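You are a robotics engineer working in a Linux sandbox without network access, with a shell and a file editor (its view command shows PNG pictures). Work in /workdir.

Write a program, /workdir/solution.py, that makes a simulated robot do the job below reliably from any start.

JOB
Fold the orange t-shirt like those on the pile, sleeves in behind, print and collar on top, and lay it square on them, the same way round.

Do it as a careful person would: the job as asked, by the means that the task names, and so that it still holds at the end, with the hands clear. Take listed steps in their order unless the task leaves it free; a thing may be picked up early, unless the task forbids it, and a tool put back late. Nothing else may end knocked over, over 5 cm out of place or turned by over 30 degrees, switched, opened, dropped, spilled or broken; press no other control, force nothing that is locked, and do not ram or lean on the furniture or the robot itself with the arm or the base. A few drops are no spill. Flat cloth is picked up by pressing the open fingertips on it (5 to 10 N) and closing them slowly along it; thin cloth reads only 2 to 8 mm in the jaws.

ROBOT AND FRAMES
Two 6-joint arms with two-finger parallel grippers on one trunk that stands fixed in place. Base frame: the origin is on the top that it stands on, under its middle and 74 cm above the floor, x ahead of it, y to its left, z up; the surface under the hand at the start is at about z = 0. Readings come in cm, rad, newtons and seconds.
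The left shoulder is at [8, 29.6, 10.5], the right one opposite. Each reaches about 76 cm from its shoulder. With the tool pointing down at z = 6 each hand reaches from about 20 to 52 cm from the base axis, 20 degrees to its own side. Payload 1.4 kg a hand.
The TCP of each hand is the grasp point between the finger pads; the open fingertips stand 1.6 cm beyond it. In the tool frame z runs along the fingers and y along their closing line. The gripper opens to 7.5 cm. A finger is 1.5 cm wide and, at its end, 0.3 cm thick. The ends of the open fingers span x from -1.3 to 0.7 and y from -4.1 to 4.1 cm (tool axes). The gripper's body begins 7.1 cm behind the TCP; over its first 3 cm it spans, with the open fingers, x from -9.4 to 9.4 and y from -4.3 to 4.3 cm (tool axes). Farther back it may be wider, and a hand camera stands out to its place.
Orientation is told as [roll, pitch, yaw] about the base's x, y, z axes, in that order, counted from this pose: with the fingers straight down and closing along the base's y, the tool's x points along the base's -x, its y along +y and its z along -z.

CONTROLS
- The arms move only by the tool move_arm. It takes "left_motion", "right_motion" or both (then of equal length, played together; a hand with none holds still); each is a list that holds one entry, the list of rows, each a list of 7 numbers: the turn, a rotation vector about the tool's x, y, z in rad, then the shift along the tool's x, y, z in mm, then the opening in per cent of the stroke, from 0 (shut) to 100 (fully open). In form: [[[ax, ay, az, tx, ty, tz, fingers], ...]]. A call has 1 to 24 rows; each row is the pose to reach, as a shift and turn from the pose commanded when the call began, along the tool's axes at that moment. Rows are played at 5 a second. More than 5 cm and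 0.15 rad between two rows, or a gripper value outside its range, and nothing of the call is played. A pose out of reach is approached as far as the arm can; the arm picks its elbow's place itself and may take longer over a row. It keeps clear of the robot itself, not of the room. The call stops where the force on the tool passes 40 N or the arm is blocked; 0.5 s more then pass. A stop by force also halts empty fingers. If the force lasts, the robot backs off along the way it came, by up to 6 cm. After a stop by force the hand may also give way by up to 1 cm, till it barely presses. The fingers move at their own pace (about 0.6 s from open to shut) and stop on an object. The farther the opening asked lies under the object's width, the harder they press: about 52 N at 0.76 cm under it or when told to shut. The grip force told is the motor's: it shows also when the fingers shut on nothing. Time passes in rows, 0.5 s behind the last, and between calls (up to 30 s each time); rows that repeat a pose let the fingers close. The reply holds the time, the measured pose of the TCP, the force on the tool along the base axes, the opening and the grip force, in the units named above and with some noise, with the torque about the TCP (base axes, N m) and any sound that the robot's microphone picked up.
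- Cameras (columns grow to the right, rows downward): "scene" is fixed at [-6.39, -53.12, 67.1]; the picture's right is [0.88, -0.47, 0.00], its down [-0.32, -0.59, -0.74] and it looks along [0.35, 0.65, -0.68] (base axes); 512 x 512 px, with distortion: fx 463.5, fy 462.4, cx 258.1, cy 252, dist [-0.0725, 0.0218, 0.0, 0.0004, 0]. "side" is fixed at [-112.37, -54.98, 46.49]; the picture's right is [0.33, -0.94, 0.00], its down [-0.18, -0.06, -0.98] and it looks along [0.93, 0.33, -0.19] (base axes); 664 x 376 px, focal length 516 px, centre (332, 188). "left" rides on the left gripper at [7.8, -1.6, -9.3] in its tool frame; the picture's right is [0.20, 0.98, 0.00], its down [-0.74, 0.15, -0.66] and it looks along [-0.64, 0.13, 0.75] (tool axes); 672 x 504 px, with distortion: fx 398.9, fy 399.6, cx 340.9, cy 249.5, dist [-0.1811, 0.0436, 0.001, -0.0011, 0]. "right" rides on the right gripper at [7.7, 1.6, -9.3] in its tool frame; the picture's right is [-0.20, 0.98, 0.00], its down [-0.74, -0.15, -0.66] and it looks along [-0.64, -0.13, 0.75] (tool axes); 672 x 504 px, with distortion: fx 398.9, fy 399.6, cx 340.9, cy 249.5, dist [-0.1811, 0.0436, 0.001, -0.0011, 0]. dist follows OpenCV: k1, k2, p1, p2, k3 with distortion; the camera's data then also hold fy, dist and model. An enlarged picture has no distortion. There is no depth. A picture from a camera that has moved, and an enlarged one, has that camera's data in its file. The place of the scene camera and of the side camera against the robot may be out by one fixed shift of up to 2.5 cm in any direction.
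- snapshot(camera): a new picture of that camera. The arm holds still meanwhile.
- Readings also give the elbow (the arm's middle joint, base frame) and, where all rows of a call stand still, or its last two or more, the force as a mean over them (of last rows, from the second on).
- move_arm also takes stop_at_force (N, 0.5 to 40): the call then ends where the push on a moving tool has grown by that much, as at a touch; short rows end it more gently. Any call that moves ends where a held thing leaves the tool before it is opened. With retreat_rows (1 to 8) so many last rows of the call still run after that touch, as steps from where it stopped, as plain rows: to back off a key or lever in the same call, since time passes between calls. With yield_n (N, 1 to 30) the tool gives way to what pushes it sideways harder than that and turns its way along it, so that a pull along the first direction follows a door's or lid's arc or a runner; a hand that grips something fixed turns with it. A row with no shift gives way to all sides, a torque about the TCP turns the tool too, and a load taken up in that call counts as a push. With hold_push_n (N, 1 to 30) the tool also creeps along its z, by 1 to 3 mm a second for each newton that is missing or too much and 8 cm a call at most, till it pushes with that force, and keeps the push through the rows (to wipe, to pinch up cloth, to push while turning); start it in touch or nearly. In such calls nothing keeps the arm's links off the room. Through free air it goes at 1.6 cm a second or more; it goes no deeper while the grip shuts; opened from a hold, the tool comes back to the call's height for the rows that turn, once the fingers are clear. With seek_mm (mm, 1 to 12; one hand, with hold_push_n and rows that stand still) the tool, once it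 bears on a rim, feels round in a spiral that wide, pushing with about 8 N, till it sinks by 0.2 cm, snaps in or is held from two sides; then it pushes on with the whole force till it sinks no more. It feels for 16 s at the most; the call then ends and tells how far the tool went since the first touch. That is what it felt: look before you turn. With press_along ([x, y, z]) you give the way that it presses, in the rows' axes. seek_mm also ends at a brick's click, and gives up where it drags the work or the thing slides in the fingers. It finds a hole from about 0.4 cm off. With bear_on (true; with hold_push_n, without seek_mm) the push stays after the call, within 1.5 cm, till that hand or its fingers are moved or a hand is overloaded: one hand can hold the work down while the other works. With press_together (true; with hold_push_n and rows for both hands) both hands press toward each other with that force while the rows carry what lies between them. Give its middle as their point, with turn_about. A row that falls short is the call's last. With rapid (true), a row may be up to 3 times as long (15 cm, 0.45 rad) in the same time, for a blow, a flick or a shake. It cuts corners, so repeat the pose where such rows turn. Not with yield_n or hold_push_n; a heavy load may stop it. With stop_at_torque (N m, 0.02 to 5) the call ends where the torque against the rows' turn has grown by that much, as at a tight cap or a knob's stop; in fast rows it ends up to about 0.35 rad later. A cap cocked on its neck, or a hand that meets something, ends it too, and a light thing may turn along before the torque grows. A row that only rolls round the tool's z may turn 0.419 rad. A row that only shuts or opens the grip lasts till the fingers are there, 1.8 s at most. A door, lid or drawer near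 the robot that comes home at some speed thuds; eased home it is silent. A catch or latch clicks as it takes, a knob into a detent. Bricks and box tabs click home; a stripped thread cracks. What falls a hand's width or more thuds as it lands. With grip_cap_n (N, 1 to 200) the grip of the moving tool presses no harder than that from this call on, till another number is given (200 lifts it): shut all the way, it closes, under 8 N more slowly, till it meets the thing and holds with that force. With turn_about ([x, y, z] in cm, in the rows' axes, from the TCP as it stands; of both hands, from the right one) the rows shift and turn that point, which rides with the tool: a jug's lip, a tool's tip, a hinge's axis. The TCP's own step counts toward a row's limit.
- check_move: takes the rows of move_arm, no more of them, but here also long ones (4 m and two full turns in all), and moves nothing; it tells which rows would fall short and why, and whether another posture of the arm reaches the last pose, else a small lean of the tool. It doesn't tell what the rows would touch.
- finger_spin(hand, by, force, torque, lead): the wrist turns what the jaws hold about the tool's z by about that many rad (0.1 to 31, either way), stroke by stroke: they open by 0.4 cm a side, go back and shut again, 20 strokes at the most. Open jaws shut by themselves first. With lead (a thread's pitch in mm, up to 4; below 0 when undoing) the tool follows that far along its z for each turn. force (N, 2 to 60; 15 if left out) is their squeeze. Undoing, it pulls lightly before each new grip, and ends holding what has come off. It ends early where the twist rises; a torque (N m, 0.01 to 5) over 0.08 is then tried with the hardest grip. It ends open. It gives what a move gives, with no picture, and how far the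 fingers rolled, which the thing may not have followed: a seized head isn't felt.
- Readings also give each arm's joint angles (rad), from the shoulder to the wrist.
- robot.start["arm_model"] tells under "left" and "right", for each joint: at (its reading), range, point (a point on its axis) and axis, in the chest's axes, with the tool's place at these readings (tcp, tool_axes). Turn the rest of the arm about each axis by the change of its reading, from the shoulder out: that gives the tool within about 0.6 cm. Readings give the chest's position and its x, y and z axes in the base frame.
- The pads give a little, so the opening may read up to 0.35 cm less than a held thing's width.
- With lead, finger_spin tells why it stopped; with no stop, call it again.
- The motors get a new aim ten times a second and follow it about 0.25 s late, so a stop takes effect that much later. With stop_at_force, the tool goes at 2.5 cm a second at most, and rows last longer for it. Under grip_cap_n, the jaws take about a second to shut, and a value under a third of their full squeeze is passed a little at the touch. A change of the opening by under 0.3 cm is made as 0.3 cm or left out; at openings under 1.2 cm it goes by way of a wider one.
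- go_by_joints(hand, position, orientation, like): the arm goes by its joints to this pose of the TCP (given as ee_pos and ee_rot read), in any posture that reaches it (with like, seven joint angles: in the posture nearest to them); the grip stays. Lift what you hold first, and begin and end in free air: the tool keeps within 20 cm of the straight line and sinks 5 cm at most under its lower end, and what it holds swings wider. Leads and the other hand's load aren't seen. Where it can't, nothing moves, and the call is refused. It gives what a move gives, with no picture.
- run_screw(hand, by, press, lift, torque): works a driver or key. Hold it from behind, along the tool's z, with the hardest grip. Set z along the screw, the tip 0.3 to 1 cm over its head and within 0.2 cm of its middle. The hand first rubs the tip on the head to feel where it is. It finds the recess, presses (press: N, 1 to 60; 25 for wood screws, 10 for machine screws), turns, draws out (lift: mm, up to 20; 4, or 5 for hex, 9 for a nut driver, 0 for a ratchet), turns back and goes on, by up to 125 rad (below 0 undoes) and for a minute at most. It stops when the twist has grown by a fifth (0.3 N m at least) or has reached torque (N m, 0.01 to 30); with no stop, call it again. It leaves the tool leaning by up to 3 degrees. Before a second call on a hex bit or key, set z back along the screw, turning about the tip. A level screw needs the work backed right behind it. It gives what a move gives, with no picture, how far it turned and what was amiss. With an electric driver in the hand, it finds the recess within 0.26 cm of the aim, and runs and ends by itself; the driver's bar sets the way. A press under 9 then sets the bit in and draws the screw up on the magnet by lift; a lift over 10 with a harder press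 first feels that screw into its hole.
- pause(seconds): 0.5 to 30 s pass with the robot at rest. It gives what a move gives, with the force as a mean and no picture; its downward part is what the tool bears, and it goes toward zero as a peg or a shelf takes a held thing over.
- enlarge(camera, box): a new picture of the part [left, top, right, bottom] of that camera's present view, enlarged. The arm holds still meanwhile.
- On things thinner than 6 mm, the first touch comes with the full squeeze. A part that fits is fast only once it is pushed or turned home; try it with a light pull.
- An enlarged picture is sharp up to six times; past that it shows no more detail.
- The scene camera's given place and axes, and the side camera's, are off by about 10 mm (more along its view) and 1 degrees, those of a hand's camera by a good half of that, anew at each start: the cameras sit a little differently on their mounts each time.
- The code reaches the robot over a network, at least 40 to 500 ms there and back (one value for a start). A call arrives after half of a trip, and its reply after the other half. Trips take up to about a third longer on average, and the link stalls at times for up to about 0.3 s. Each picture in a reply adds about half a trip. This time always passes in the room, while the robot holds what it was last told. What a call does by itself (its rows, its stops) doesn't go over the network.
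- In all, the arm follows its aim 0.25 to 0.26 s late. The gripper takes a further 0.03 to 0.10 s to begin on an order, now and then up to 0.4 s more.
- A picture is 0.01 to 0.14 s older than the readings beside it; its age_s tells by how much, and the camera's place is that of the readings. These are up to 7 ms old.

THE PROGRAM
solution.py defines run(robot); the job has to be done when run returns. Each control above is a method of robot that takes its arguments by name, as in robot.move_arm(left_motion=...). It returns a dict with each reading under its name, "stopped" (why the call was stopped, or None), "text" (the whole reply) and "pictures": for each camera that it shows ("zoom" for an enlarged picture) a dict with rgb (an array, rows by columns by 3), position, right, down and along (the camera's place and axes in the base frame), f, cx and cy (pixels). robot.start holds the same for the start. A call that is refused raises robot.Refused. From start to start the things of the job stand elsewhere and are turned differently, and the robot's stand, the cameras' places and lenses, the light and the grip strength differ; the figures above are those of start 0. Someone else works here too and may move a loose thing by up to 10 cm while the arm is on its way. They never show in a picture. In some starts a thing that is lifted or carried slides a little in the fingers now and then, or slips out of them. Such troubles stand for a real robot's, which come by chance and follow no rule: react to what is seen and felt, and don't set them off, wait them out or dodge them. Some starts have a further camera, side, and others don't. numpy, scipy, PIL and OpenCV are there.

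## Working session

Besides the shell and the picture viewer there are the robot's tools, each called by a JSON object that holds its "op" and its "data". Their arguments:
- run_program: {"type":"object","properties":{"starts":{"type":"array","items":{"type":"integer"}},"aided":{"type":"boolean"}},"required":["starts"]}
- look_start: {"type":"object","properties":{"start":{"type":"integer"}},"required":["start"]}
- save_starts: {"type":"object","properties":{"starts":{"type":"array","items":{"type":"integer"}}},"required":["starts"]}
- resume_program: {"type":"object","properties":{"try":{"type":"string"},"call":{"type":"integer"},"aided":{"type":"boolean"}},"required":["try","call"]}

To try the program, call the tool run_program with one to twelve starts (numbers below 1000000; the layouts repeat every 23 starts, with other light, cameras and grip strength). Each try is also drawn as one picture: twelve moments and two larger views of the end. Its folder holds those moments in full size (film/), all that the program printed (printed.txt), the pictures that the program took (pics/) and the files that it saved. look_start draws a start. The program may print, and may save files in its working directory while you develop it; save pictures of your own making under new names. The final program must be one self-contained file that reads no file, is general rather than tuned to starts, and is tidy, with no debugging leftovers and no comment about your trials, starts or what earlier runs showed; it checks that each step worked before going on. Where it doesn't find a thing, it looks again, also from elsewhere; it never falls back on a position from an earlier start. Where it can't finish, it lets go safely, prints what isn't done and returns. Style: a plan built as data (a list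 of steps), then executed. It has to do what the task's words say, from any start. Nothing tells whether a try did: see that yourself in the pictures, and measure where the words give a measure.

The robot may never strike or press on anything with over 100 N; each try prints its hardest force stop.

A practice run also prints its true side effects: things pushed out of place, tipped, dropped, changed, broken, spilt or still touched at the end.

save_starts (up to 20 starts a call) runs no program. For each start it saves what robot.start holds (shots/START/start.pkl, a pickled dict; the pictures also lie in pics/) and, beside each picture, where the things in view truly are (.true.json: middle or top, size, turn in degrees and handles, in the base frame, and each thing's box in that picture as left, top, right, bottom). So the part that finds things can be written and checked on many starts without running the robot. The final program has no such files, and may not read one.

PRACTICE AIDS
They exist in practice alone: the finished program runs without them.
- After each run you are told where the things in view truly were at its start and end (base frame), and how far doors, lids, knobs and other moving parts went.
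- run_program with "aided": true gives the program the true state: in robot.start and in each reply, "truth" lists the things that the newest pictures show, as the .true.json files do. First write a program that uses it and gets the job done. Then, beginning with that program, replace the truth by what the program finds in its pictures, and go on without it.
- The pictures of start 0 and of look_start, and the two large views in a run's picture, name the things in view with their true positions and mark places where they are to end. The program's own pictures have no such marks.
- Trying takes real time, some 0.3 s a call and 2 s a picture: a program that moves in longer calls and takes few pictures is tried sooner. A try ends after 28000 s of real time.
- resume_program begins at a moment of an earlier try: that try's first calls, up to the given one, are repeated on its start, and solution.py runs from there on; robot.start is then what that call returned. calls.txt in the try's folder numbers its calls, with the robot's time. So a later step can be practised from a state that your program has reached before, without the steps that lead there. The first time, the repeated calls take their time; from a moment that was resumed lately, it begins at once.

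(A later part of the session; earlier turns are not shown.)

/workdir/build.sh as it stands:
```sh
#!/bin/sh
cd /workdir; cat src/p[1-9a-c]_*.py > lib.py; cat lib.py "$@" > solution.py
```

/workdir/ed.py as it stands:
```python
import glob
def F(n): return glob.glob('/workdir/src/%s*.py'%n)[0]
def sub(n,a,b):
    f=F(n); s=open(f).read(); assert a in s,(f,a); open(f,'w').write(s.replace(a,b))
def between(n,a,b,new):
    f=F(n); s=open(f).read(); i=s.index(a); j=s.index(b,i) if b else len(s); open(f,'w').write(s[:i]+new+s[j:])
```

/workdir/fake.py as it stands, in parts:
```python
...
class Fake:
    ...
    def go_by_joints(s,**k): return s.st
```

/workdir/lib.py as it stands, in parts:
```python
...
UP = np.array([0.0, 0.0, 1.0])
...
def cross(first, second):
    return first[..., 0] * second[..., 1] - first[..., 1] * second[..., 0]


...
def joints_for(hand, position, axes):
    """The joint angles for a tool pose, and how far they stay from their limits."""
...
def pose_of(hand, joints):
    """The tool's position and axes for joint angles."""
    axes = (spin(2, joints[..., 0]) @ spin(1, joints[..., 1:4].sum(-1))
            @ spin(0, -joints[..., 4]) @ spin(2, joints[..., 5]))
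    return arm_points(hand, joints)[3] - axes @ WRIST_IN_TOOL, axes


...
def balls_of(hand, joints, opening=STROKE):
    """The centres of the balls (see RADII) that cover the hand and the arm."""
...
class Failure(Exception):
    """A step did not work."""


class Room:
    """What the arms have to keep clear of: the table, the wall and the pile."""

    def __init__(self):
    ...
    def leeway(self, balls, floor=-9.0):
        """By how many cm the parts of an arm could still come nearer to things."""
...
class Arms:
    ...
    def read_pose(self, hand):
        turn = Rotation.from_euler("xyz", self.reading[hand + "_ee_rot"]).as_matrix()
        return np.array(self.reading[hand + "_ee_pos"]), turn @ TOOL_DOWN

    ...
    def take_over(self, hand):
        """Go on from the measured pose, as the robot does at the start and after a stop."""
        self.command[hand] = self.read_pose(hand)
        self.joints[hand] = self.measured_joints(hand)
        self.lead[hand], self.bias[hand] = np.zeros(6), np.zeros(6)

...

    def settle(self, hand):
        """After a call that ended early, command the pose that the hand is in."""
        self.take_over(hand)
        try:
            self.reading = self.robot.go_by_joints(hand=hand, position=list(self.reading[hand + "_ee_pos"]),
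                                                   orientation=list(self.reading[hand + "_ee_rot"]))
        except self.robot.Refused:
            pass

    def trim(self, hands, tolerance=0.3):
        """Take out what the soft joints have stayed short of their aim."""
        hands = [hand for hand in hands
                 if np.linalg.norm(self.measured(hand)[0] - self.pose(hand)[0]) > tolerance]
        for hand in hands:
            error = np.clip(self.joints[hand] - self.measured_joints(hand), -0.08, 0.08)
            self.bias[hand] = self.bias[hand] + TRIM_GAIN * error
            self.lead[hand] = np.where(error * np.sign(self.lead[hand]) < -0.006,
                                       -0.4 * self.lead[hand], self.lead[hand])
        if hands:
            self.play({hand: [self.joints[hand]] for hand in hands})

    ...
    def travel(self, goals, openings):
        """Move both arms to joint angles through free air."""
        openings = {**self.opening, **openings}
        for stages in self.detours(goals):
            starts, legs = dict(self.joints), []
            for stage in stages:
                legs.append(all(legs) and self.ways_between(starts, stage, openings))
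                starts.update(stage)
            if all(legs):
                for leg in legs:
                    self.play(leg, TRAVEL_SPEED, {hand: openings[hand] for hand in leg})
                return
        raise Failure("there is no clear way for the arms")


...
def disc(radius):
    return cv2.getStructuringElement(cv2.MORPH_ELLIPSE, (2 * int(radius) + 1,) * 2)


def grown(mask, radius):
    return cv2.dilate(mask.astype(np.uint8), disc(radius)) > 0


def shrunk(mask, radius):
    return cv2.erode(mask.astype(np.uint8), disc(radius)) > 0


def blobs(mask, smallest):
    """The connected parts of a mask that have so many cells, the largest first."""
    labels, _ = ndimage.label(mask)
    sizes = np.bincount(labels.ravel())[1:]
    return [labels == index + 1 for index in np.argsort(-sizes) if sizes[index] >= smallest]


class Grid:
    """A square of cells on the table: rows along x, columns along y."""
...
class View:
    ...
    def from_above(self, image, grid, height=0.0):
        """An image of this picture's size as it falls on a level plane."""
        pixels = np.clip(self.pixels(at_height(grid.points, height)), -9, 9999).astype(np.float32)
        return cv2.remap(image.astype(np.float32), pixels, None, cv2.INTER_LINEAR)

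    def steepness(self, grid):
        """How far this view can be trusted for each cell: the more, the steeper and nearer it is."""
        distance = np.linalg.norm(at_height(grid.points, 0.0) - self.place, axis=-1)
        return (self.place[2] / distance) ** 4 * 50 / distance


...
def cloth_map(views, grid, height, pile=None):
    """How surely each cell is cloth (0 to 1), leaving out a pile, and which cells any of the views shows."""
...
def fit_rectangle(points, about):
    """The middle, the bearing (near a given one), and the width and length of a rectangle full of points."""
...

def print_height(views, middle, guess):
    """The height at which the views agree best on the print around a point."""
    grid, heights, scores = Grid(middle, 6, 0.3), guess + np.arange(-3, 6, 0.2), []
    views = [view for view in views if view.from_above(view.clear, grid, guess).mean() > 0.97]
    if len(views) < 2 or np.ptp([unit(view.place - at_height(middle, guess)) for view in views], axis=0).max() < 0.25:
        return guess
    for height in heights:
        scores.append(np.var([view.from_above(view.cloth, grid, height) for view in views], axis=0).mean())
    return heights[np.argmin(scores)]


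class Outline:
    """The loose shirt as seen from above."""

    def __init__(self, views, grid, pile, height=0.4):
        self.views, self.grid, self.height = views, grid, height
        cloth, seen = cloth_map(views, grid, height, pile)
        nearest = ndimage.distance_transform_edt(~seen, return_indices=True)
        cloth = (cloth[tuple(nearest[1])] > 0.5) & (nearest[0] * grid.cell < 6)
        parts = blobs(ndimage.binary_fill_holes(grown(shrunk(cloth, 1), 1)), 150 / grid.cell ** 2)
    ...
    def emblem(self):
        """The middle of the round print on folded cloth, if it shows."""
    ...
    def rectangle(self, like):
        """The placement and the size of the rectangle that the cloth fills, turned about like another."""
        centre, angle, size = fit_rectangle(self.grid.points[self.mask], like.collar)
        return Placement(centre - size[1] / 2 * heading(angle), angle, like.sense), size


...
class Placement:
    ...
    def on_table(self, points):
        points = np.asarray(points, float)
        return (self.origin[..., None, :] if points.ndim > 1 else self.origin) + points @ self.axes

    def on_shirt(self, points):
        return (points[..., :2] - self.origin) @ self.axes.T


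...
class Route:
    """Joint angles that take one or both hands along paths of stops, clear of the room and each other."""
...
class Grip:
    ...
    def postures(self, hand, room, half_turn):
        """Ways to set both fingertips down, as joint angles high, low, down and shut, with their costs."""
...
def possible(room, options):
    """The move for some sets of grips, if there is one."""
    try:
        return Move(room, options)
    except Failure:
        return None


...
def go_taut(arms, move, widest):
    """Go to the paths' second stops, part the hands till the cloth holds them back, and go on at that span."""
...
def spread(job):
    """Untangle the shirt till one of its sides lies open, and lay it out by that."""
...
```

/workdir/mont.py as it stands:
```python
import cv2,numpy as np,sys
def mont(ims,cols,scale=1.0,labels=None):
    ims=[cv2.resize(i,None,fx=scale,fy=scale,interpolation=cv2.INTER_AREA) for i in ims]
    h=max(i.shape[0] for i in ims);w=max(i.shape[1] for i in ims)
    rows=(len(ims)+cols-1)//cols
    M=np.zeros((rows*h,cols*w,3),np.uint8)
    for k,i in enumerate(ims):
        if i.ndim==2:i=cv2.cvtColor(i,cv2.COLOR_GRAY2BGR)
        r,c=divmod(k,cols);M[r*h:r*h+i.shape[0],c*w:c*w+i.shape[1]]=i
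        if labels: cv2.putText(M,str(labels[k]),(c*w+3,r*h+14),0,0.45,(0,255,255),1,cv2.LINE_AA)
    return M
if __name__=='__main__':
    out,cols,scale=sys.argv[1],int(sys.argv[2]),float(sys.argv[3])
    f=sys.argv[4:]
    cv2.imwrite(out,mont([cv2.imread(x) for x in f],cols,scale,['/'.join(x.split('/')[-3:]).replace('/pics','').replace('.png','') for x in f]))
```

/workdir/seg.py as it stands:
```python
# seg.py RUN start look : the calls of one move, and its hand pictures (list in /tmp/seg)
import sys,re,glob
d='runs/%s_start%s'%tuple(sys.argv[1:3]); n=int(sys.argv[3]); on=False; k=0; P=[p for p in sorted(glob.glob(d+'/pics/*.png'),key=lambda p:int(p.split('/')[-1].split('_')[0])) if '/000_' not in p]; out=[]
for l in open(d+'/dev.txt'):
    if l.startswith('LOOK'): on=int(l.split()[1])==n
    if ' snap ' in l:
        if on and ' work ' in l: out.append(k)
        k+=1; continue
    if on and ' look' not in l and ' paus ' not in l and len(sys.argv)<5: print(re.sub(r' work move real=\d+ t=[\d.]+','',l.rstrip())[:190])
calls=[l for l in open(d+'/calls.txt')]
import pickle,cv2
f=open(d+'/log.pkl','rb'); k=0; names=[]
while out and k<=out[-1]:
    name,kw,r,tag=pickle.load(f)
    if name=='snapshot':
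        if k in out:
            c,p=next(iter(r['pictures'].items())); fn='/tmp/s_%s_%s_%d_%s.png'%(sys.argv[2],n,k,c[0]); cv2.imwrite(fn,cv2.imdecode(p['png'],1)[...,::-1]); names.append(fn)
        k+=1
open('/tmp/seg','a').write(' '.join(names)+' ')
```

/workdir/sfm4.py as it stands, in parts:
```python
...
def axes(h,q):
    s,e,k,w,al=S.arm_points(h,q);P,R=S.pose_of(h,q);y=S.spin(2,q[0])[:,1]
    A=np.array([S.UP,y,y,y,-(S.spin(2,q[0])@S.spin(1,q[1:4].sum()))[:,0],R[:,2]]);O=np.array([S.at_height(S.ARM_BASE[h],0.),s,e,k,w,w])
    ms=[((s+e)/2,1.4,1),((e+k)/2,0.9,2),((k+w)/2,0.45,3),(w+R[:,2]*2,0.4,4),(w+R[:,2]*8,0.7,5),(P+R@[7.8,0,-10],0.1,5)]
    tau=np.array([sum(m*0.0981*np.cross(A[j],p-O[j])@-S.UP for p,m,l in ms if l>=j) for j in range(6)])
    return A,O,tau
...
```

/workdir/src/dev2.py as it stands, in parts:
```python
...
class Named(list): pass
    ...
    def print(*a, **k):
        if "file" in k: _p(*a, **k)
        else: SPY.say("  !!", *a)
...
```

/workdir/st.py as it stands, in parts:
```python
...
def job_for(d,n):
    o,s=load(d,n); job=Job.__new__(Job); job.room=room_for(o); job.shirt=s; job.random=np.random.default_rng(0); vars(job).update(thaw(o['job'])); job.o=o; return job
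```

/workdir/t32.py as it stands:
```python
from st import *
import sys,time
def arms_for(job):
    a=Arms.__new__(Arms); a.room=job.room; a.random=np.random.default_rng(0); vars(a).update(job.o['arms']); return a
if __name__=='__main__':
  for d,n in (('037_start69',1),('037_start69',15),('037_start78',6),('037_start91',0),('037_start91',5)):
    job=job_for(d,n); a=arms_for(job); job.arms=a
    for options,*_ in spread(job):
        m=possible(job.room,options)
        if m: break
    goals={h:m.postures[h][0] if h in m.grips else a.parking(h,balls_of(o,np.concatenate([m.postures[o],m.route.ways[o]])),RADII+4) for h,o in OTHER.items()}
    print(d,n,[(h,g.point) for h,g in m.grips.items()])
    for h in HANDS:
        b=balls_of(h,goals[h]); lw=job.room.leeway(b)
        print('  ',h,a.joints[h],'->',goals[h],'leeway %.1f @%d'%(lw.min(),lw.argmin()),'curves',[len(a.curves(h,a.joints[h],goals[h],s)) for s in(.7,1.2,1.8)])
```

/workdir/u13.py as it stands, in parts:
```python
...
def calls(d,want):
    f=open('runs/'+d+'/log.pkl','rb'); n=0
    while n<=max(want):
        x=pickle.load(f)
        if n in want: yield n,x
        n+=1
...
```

```bash
cd /workdir && export OMP_NUM_THREADS=1; rm -f /tmp/seg v/m.png; python3 seg.py 038 301 7 | grep -v LOOK | tail -9 | cut -c1-165; python3 mont.py v/m.png 3 0.7 $(cat /tmp/seg | tr ' ' '\n' | grep png | tail -4) runs/038_start301/top07.png runs/038_start301/top08.png
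```

```text
#203 L5(47.2,22.0,0.3) e(1.3,-0.3,1.1) F(0.6,0.6,7.4) w5.17 R5(52.3,1.0,0.4) e(1.4,0.8,2.3) F(2.6,3.3,6.9) w5.2
#204 L7(47.4,20.2,0.4) e(1.8,-0.5,1.8) F(-7.9,1.7,4.6) w0.37 R7(51.8,2.7,0.6) e(2.3,1.4,3.6) F(-5.0,-4.4,5.3) w0.69
#205 L2(47.7,19.9,2.0) e(0.9,-0.3,-0.3) F(-3.5,1.2,-2.8) w0.37 R2(52.4,3.1,3.0) e(1.0,0.4,0.7) F(-4.5,-4.0,-2.7) w0.67
   widths 0.37 0.67
#208 L24(21.5,-24.9,24.5) e(-0.2,-0.2,-0.2) F(-3.1,9.9,-7.1) w0.37 R24(21.0,-43.0,24.4) e(-0.0,-0.3,0.1) F(0.4,1.0,-2.1) w0.67
#209 L24(30.4,-43.8,9.6) e(-0.5,-0.4,2.0) F(-1.4,2.3,2.3) w0.35 R24(26.5,-61.4,7.7) e(0.1,-0.5,0.2) F(-3.8,6.8,-1.5) w0.67
#210 L2(30.7,-43.9,8.0) e(-0.5,-0.5,2.3) F(-5.9,12.6,2.1) w0.35 R2(26.6,-61.6,5.9) e(0.0,-0.6,0.3) F(-4.8,8.6,-1.8) w0.67
#213 L1(31.2,-43.7,7.2) e(-0.0,-0.3,1.5) F(-3.9,8.6,1.7) w2.53 R1(26.5,-61.7,5.7) e(-0.0,-0.7,0.1) F(-4.0,8.7,-2.3) w2.46
#214 L4(32.6,-39.8,8.5) e(0.3,-0.2,-2.3) F(1.9,-4.7,-3.1) w2.53 R4(26.1,-65.8,10.6) e(0.1,-0.9,-0.9) F(-0.1,0.9,-3.6) w2.46
```

View /workdir/v/m.png

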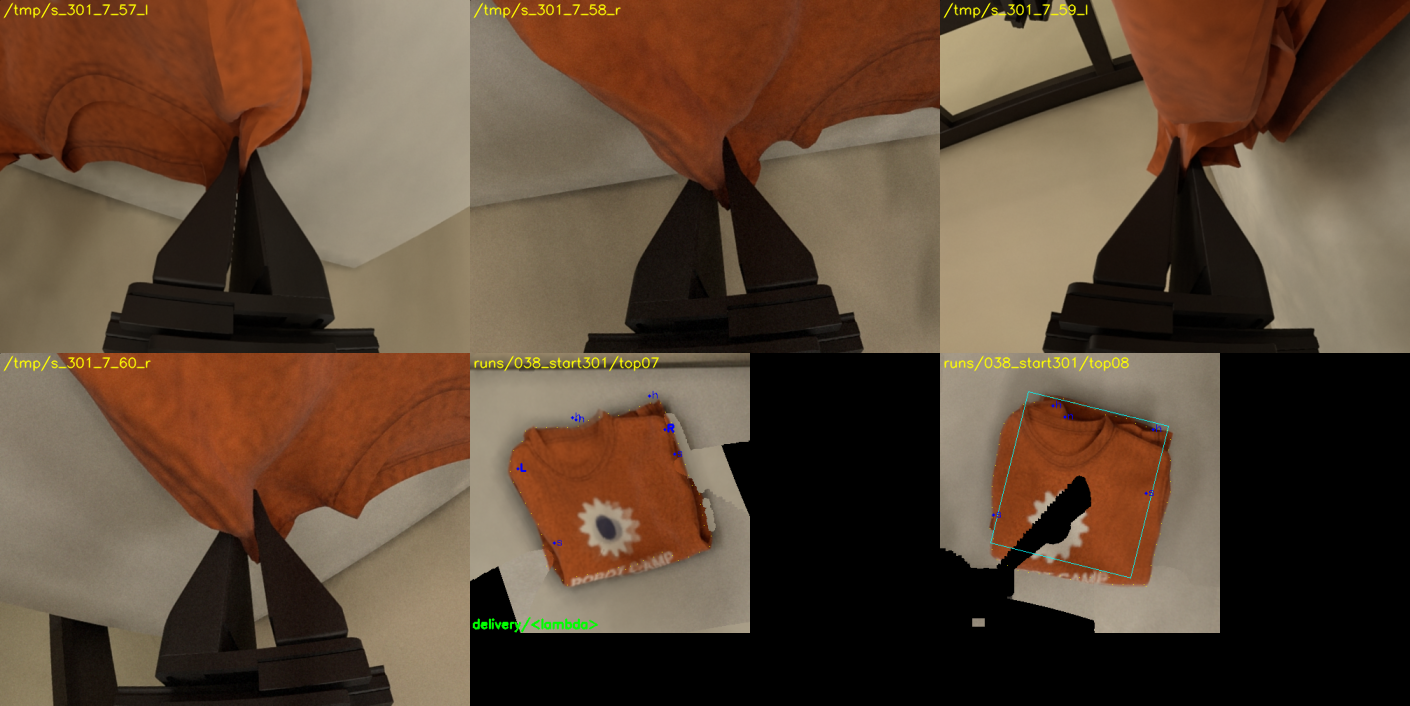

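```bash
cd /workdir && export OMP_NUM_THREADS=1; cat u2.py | head -30; grep -l "half_fold" runs/03[3-7]*/brief.txt | head -20
```

```text
from st import *
import mont
I=[]
for k,n in((69,13),(69,14),(79,7),(278,9),(70,10),(70,11),(79,8),(79,9)):
    o,s=load('037_start%d'%k,n); g=Grid(s.centre,15,0.125); h=s.height+0.7
    V=sorted(s.views,key=lambda v:-(v.from_above(v.clear,g,h)*v.steepness(g)**.3).mean())[:2]
    for v in V:
        im=v.from_above(v.rgb,g,h); red=np.log(cv2.GaussianBlur(im[...,0],(0,0),1)+5); cl=v.from_above(shrunk(v.cloth,2),g,h)>.99
        red=np.where(cl,red,np.median(red[cl]))
        dark=cv2.morphologyEx(red,cv2.MORPH_CLOSE,disc(10))-red; m=cl&(s.grid.read(s.depth,g.points)>1.0)
        x=(np.clip(dark*m/0.5,0,1)*255).astype(np.uint8)
        I+=[np.ascontiguousarray(im[::-1,::-1,::-1]).astype(np.uint8),np.ascontiguousarray(x[::-1,::-1])]
        cv2.putText(I[-1],'%d.%d %.1f %.1f %.1f'%(k,n,*[((dark>t)&m).sum()*g.cell**2 for t in(.15,.25,.35)]),(3,14),0,.5,255)
cv2.imwrite('v/m.png',mont.mont(I,8))
runs/037_start278/brief.txt
runs/037_start69/brief.txt
runs/037_start70/brief.txt
runs/037_start79/brief.txt
runs/037_start82/brief.txt
```

```bash
cd /workdir && export OMP_NUM_THREADS=1; cat > u14.py <<'E'
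from st import *
import mont
def find_emblem(views, grid, guess):
    radius = np.linalg.norm(Grid((0, 0), 5.5, grid.cell).points+grid.cell/2, axis=-1)
    kernel = (radius < 3.6) - 1.0 * (np.abs(radius - 4.9) < 0.6)
    rows, sides = [[0, 0, 0.3]], [0.3 * guess]; info=[]
    for view in views:
        white = view.from_above(view.clear * (1 - 2.0 * view.cloth), grid, guess)
        score = ndimage.gaussian_filter(cv2.filter2D(white, -1, kernel / np.abs(kernel).sum()),1.5)
        info.append(score.max())
        if score.max() > 0.55:
            spot = grid.points[score>score.max()-0.05].mean(0)-grid.cell/2; slope = (view.place[:2] - spot) / (view.place[2] - guess)
            rows += list(np.c_[np.eye(2), -slope]); sides += list(spot - slope * guess)
    return (np.linalg.lstsq(np.array(rows), np.array(sides), rcond=None)[0] if len(rows) > 1 else None),np.array(info)
if __name__=='__main__':
  I=[]
  for d,n in (('038_start93',8),('038_start95',9),('038_start101',16),('038_start106',13),('038_start108',10),('038_start113',12),('038_start301',7),('038_start301',8),('037_start69',13),('037_start79',7),('037_start278',9),('037_start70',10)):
    job=job_for(d,n); s=job.shirt; e,info=find_emblem(s.views,Grid(s.centre,18,0.25),s.height+1.7+1.3*(s.height>4))
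    with np.printoptions(precision=2): print(d,n,e,info)
    g=Grid(s.centre,15,0.1); h=s.height+0.7+1.3*(s.height>4)
    V=sorted(s.views,key=lambda v:-(v.from_above(v.clear,g,h)*v.steepness(g)**.3).mean())[:2]
    for v in V:
        red=np.log(cv2.GaussianBlur(v.from_above(v.rgb[...,0],g,h),(0,0),1)+5); cl=v.from_above(shrunk(v.cloth,2),g,h)>.99
        red=np.where(cl,red,np.median(red[cl]))
        dark=cv2.morphologyEx(red,cv2.MORPH_CLOSE,disc(6))-red
        I+=[np.ascontiguousarray(np.where(cl,np.clip(dark/0.35,0,1)*255,60).astype(np.uint8)[::-1,::-1])]
        cv2.putText(I[-1],'%s.%d'%(d[9:],n),(3,14),0,.5,255)
  cv2.imwrite('v/m.png',mont.mont(I,6,0.85))
E
rm -f v/m.png; python3 u14.py
```

```text
038_start93 8 [23.51 26.76  3.  ] [0.39 0.7 ]
038_start95 9 [46.72 -3.7   2.45] [0.44 0.68 0.65 0.48]
038_start101 16 [40.26 -5.73  2.89] [0.9  0.67]
038_start106 13 [39.84 -4.05  2.72] [0.82 0.65]
038_start108 10 [40.88 -5.2   2.72] [0.69 0.88]
038_start113 12 [26.55 28.56  3.  ] [0.35 0.79]
038_start301 7 [37.97  9.48  2.22] [0.83 0.83]
038_start301 8 None [0.42 0.34 0.34]
037_start69 13 [42.48 -4.89  2.46] [0.9 0.7]
037_start79 7 [25.37  5.98  2.12] [0.88 0.89 0.5  0.46]
037_start278 9 [28.58 -2.03  2.42] [0.9  0.89]
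037_start70 10 [28.55 23.14  3.  ] [0.46 0.86]
```

View /workdir/v/m.png

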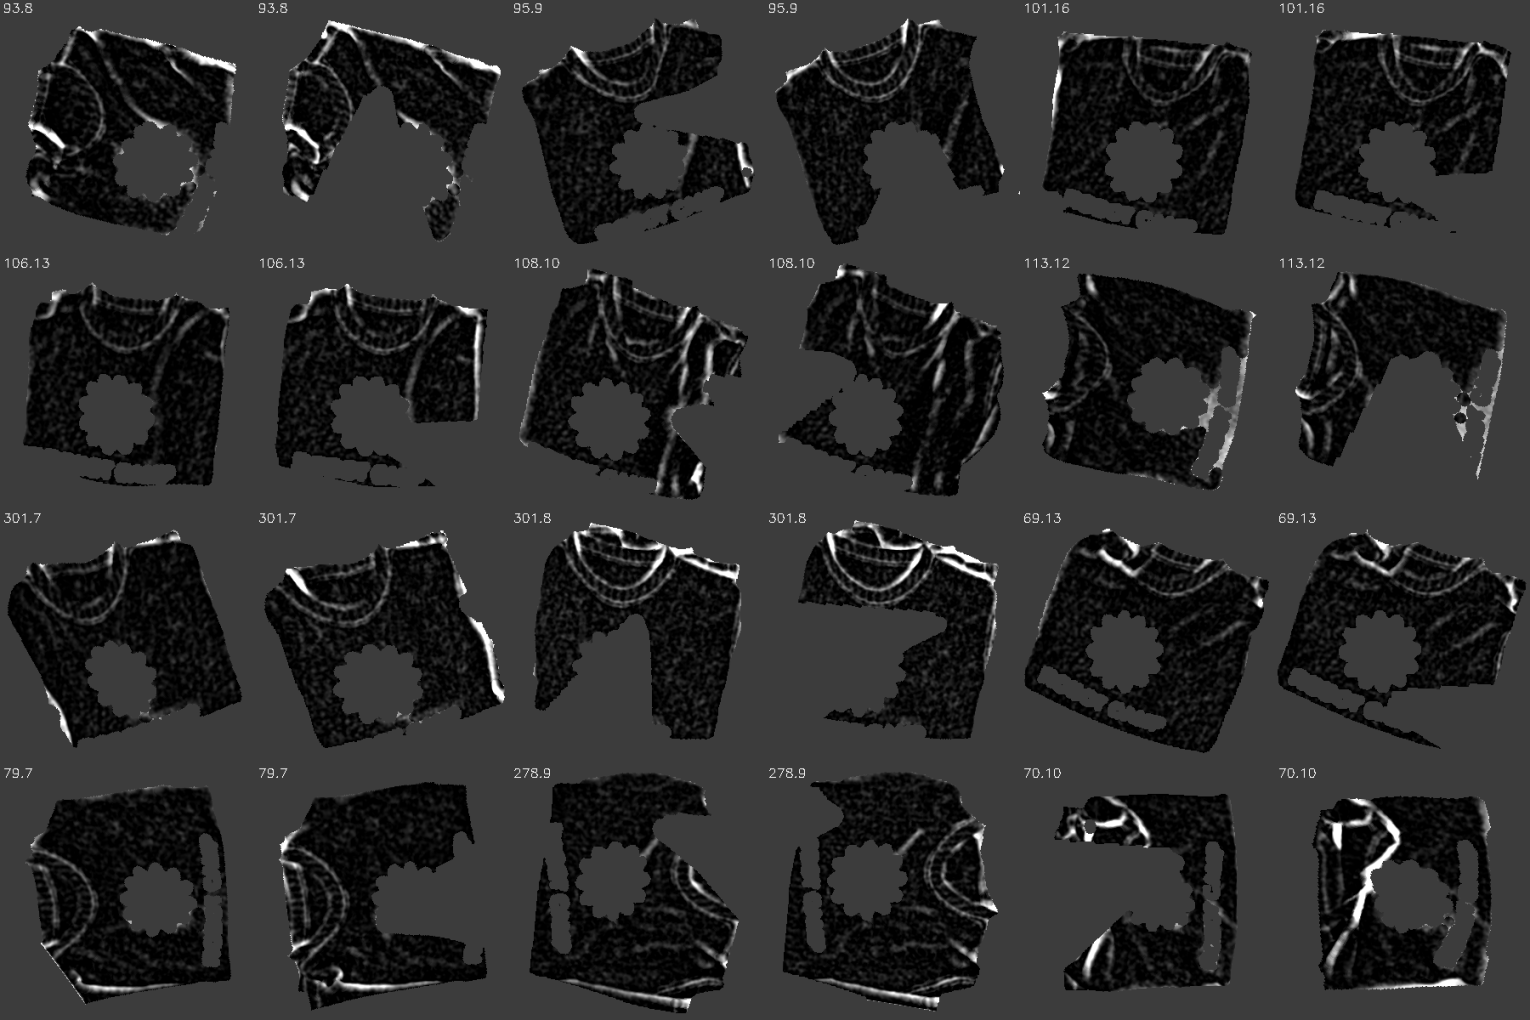

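```bash
cd /workdir && export OMP_NUM_THREADS=1; cp -r src src_v7; python3 - <<'E'
import sys; sys.path.insert(0,'/workdir')
from ed import *
sub('p3','''    def steepness(self, grid):''','''    def shading(self, grid, height):
        """How much darker the cloth is in each cell than close by, as in seams and creases."""
        cloth = self.from_above(shrunk(self.cloth, 2), grid, height) > 0.99
        red = np.log(cv2.GaussianBlur(self.from_above(self.rgb[..., 0], grid, height), (0, 0), 0.1 / grid.cell) + 5)
        return cloth * cv2.morphologyEx(red * cloth, cv2.MORPH_BLACKHAT, disc(0.7 / grid.cell))

    def steepness(self, grid):''')
between('p5','def print_height','class Outline','''def locate(views, scores, least, grid, height):
    """The point in space, near some height, where the views score best; None if they all score too little."""
    rows, sides = [0.3 * UP], [0.3 * height]
    for view, score in zip(views, scores):
        if score.max() > least:
            spot, weight = grid.points[blobs(score > 0.95 * score.max(), 1)[0]].mean(0), min(2 * score.max() / least - 1.9, 1)
            slope = (view.place[:2] - spot) / (view.place[2] - height)
            rows += list(weight * np.c_[np.eye(2), -slope])
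            sides += list(weight * (spot - slope * height))
    return np.linalg.lstsq(rows, sides, rcond=None)[0] if len(rows) > 1 else None


def offsets(radius, cell):
    return Grid((0, 0), (int(radius / cell) + 0.5) * cell, cell).points + cell / 2


def find_emblem(views, near, radius, height):
    """The middle of the round white print."""
    grid = Grid(near, radius + 5, 0.25)
    distance = np.linalg.norm(offsets(5.5, grid.cell), axis=-1)
    pattern = (distance < 3.6) - 1.0 * (np.abs(distance - 4.9) < 0.6)
    scores = [cv2.filter2D(view.from_above(view.clear * (1 - 2.0 * view.cloth), grid, height), -1, pattern / np.abs(pattern).sum())
              for view in views]
    return locate(views, scores, 0.55, grid, height)


def find_collar(views, emblem, way):
    """The middle of the arc that the collar's seam forms, in about some direction from the emblem."""
    grid, height = Grid(emblem[:2] + 12 * way, 12, 0.125), emblem[2] - 1.0
    around, out = offsets(8.0, grid.cell), grid.points - emblem[:2]
    distance = np.linalg.norm(around, axis=-1)
    seam, chest = ((np.abs(distance - radius) < width) & (around @ way < -0.3 * distance) for radius, width in ((5.7, 0.15), (7.1, 0.4)))
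    allowed = (np.abs(np.linalg.norm(out, axis=-1) - 13.3) < 1.8) & (np.abs(cross(out, way)) < 6)
    lines = [cv2.dilate(np.clip(view.shading(grid, height) / 0.1 - 0.3, 0, 1), disc(3)) for view in views]
    scores = [allowed * cv2.filter2D(line, -1, seam / seam.sum() - 0.7 * chest / chest.sum()) for line in lines]
    find_collar.scores = [score.max() for score in scores]
    return locate(views, scores, 0.4, grid, height)


def crease_area(views, shape, size, collar):
    """How many square cm of deep creases there are on a packet, away from its rim and its collar."""
    grid = Grid(shape.on_table([0, size[1] / 2]), 16, 0.125)
    inner = ((np.abs(shape.on_shirt(grid.points) - [0, size[1] / 2 + 1.0]) < size / 2 - [2.5, 4.0]).all(-1)
             & (np.linalg.norm(grid.points - collar[:2], axis=-1) > 6.5))
    return max((inner & (view.shading(grid, collar[2]) > 0.25)).sum() for view in views) * grid.cell ** 2


''')
E
./build.sh; cat > u15.py <<'E'
from st import *
import mont,sys
I=[]
L=[('038_start93',8),('038_start95',9),('038_start101',16),('038_start106',13),('038_start108',10),('038_start113',12),('038_start301',7),('037_start69',13),('037_start69',14),('037_start79',7),('037_start278',9),('037_start70',10)]
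for d,n in L:
    job=job_for(d,n); s=job.shirt; e=find_emblem(s.views,s.centre,12,s.height+1.3)
    if e is None: print(d,n,'no emblem'); continue
    sh,size=s.rectangle(job.shape); c=find_collar(s.views,e,sh.axes[1]); t=job.o['truth']; g=Grid(s.centre,18,0.125); Z=[]
    for h in (1.3,2.0):
        cl,seen=cloth_map(s.views,g,h,job.room.pile); nr=ndimage.distance_transform_edt(~seen,return_indices=True)[1]; m=blobs(ndimage.binary_fill_holes(shrunk(grown(cl[tuple(nr)]>0.8,8),8)),100)[0]; Z.append(fit_rectangle(g.points[m],sh.collar)[2])
    T=sh.on_shirt(np.array(t['corners']))
    print(d[9:],n,'emb',sh.on_shirt(e),'%.1f'%e[2],'sc',np.array(find_collar.scores)*10,*(() if c is None else ('col',sh.on_shirt(c),'%.1f'%c[2],'crease %.1f'%crease_area(s.views,sh,size,c))),'neck',sh.on_shirt(np.array(t['neck'])),'size',size,*Z,'true',np.sort(T,0)[2:].mean(0)-np.sort(T,0)[:2].mean(0),T.mean(0)-[0,size[1]/2])
E
python3 u15.py
```

```text
93 8 emb [2.2 6.3] 2.6 sc [6.3 7.4] col [ 1.5 20.5] 1.2 crease 0.3 neck [ 0.5 23.5] size [23.  22.6] [22.4 23.4] [22.1 22.8] true [20.8 20.8] [-0.2 -0.9]
95 9 emb [-0.4  6.6] 2.6 sc [8.8 7.8 5.9 7.1] col [-0.4 21. ] 1.0 crease 0.0 neck [-0.6 20.9] size [23.5 21.9] [23.2 22.5] [22.9 22.1] true [21.1 21.7] [ 0.1 -0.8]
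101 16 emb [-0.   7.3] 2.6 sc [5.2 6.5] col [-1.7 20.9] 1.6 crease 0.0 neck [-2.2 22.2] size [23.3 22.8] [23.2 22.8] [22.8 22.3] true [23.3 22.2] [0.3 0.9]
106 13 emb [0.8 7.4] 2.5 sc [7.3 8.1] col [ 1.  21.2] 1.7 crease 0.0 neck [ 0.4 22.7] size [23.6 22.4] [23.7 22.6] [23.2 22.3] true [22.4 22.4] [-0.2  0.4]
108 10 emb [1.5 5.7] 2.5 sc [4.9 5.5] col [ 2.7 20.2] 0.5 crease 1.0 neck [ 3.7 22.6] size [25.2 22.1] [25.1 22.1] [24.5 21.8] true [21.9 22. ] [1.7 1.1]
113 12 emb [1.  8.4] 2.6 sc [7.5 6.6] col [-0.  22.8] 1.6 crease 0.0 neck [-0.7 23.1] size [23.3 23. ] [23.1 22.8] [22.8 22.1] true [21.9 20.9] [ 0.1 -0.4]
301 7 emb [1.8 6.1] 2.0 sc [7.6 7.8] col [ 2.9 19.9] 1.4 crease 0.0 neck [ 1.7 22.3] size [23.5 21.9] [23.4 21.6] [22.7 21.2] true [21.6 21.5] [-1.1  0.4]
69 13 emb [1.6 8.6] 2.3 sc [7.8 8. ] col [ 0.6 22.5] 1.6 crease 1.5 neck [ 0.4 23.3] size [24.8 22.7] [24.7 22.6] [24.5 22.2] true [23.1 21.4] [-0.2  0.6]
69 14 emb [1.8 8.5] 2.5 sc [8.5 8.5] col [ 0.8 22.5] 1.4 crease 0.0 neck [ 0.2 23.6] size [24.2 23.1] [24.1 23.1] [23.6 22.7] true [22.4 21.5] [-0.3  0.7]
79 7 emb [1.3 8.3] 2.0 sc [5.6 8.9 8.7 9.1] col [ 0.5 21.9] 1.4 crease 0.3 neck [ 0.2 22.5] size [24.5 23.2] [24.2 22.9] [23.9 22.5] true [22.8 21.5] [ 0.6 -0.1]
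278 9 emb [0.8 8.9] 2.2 sc [8.5 4.8] col [ 3.3 22. ] 1.4 crease 0.2 neck [ 3.9 24.1] size [27.  23.5] [26.9 23.2] [26.5 22.7] true [23.3 20.6] [-0.4 -0.7]
70 10 emb [0.5 9.2] 2.6 sc [3.6 5.7] col [ 2.7 22.1] 1.6 crease 8.1 neck [-1.7 15.4] size [23.4 21.4] [23.3 21.4] [22.9 20.8] true [22.3 20.2] [0.4 0.6]
```

```bash
cd /workdir && export OMP_NUM_THREADS=1; python3 seg.py 038 103 4 | sed -n 2,3p | cut -c1-170; cat > u16.py <<'E'
from t32 import *
import u13
for n in (4,15):
    job=job_for('038_start103',n); a=job.arms=arms_for(job)
    for options,*_ in spread(job):
        m=possible(job.room,options)
        if m: break
    def rep(r,start):
        J=np.stack([np.r_[[start[h]],r.ways[h]] for h in r.hands],1); fine=np.concatenate([np.linspace(p,q,4)[1:] for p,q in zip(J,J[1:])])
        print('  ',r.possible,'%.1f'%r.cost,[job.room.leeway(balls_of(h,fine[:,i],1.0)).min(1)[:36] for i,h in enumerate(r.hands) if h=='right'])
    print([(h,g.point) for h,g in m.grips.items()],m.cost)
    a.joints={h:w[3]+(w[1]-w[2])/2 for h,w in m.postures.items()}; rep(m.route,a.joints)
    import lib
    def ga(arms,paths,axes): rep(Route(arms.room,paths,arms.joints,axes),arms.joints); raise Failure
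    lib.go_along=ga
    with contextlib.suppress(Failure): go_taut(a,m,next(iter(m.grips.values())).widest)
for n,(name,kw,r,tag) in u13.calls('038_start108',[268,269]):
    if n==268: o,f=r['state']['command']['left']
    else:
        R=np.array(kw['left_motion'][0]); print(joints_for('left',o+R[:,3:6]@f.T/10,f@Rotation.from_rotvec(R[:,:3]).as_matrix())[0][:,2])
E
python3 u16.py
```

```text
   sides 0.75 n3
  > lay_out/lay_by_side [ 41.1 -13. ] 44 1 (26.0, 36.5) 40.5 49.0 cost 2.9 after 0 R[ 0.8 13.9] L[36.4 -3.5]
[('right', array([ 0.83, 13.94])), ('left', array([36.35, -3.55]))] 2.895283333645318
   True 0.8 [array([ 0.36,  0.9 ,  1.34,  1.34,  1.38,  1.52,  1.22,  1.01,  0.88,  0.65,  0.55,  0.5 , -4.78, -3.97,  1.28,  3.4 ,  3.4 ,  3.4 ,  3.4 ,  3.4 ,  3.4 ,  3.4 ,  3.4 ,  3.4 ,  3.4 ,  3.4 ,  3.4 ,
        3.08,  2.15,  1.19,  1.36,  1.52,  1.68,  2.22,  2.75,  3.28])]
   True 0.7 [array([ 0.37,  0.91,  1.35,  1.33,  1.36,  1.51,  1.21,  1.  ,  0.87,  0.63,  0.52,  0.49, -4.84, -3.98,  1.31,  3.4 ,  3.4 ,  3.4 ,  3.4 ,  3.4 ,  3.4 ,  3.4 ,  3.4 ,  3.4 ,  3.4 ,  3.4 ,  3.4 ,
        2.72,  1.88,  1.01])]
[('right', array([ 3.07, 10.92])), ('left', array([37.93, -7.83]))] 2.094090243560384
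   True 0.7 [array([ 1.2 ,  1.24,  1.52,  1.39,  1.51,  1.45,  1.13,  0.97,  0.97,  0.72,  0.56,  0.54, -3.64, -3.19,  1.18,  3.17,  3.4 ,  3.4 ,  3.4 ,  3.4 ,  3.4 ,  3.4 ,  3.4 ,  3.4 ,  3.4 ,  3.4 ,  3.4 ,
        2.82,  2.  ,  1.15,  1.33,  1.51,  1.69,  2.22,  2.75,  3.28])]
   True 0.6 [array([ 1.2 ,  1.24,  1.52,  1.39,  1.49,  1.45,  1.12,  0.96,  0.97,  0.69,  0.54,  0.53, -3.61, -3.14,  1.21,  3.29,  3.4 ,  3.4 ,  3.4 ,  3.4 ,  3.4 ,  3.4 ,  3.4 ,  3.4 ,  3.4 ,  3.4 ,  3.04,
        2.35,  1.64,  0.91])]
[1.48 1.4  1.3  1.17 1.03 0.88 0.72 0.6  0.54 0.53 0.53 0.53 0.53 0.53 0.53 0.53 0.54 0.54 0.58 0.63 0.7  0.8  0.94 1.09]
```

```bash
cd /workdir && export OMP_NUM_THREADS=1; python3 - <<'E'
import sys; sys.path.insert(0,'/workdir')
from ed import *
# motion
sub('p2','''    """A step did not work."""
''','''    """A step did not work."""


class NoWay(Failure):
    """The arms cannot get somewhere, and have not moved."""
''')
sub('p2','raise Failure("there is no clear way','raise NoWay("there is no clear way')
between('p2','    def settle','    def trim','''    def settle(self, hand):
        """After a call that ended early, command the pose that the hand is in, with the elbow bent upward."""
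        position, like = self.read_pose(hand)[0], np.array(self.reading[hand + "_joint angles"])
        joints = joints_for(hand, *self.read_pose(hand))[0]
        if like[3] < 0.45:
            like[[1, 3, 4]] = joints[1:4] = joints[1:4] + (0.8 - joints[2]) * np.array([-0.5, 1.0, -0.5])
            position = pose_of(hand, joints)[0]
        with contextlib.suppress(self.robot.Refused):
            self.reading = self.robot.go_by_joints(hand=hand, position=position.tolist(), like=like.tolist(),
                                                   orientation=list(self.reading[hand + "_ee_rot"]))
        self.take_over(hand, joints)

''')
E
grep -n "take_over" src/*.py | grep "^src/p"; python3 - <<'E'
import u13,numpy as np
for n,(name,kw,r,tag) in u13.calls('038_start108',[269,270,272]): print(n,name,{k:v for k,v in kw.items() if 'motion' not in k},r['left_ee_pos'],r['left_joint angles'],r['text'][:0])
E
```

```text
src/p2_motion.py:111:            self.take_over(hand)
src/p2_motion.py:132:    def take_over(self, hand):
src/p2_motion.py:203:        self.take_over(hand, joints)
269 move_arm {'rapid': True} [45.08, -3.44, 30.12] [0.585, 0.831, 0.0, 0.051, 1.532, 1.442, 1.243] 
270 go_by_joints {'hand': 'left', 'position': [45.08, -3.44, 30.12], 'orientation': [-0.728, -0.122, 0.656]} [45.28, -3.62, 28.73] [0.586, 0.815, 0.0, 0.136, 1.506, 1.442, 1.243] 
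272 go_by_joints {'hand': 'left', 'position': [44.97, -3.45, 31.14], 'orientation': [-0.757, -0.133, 0.658]} [45.2, -3.65, 30.85] [0.586, 0.801, 0.0, 0.094, 1.492, 1.442, 1.243] 
```

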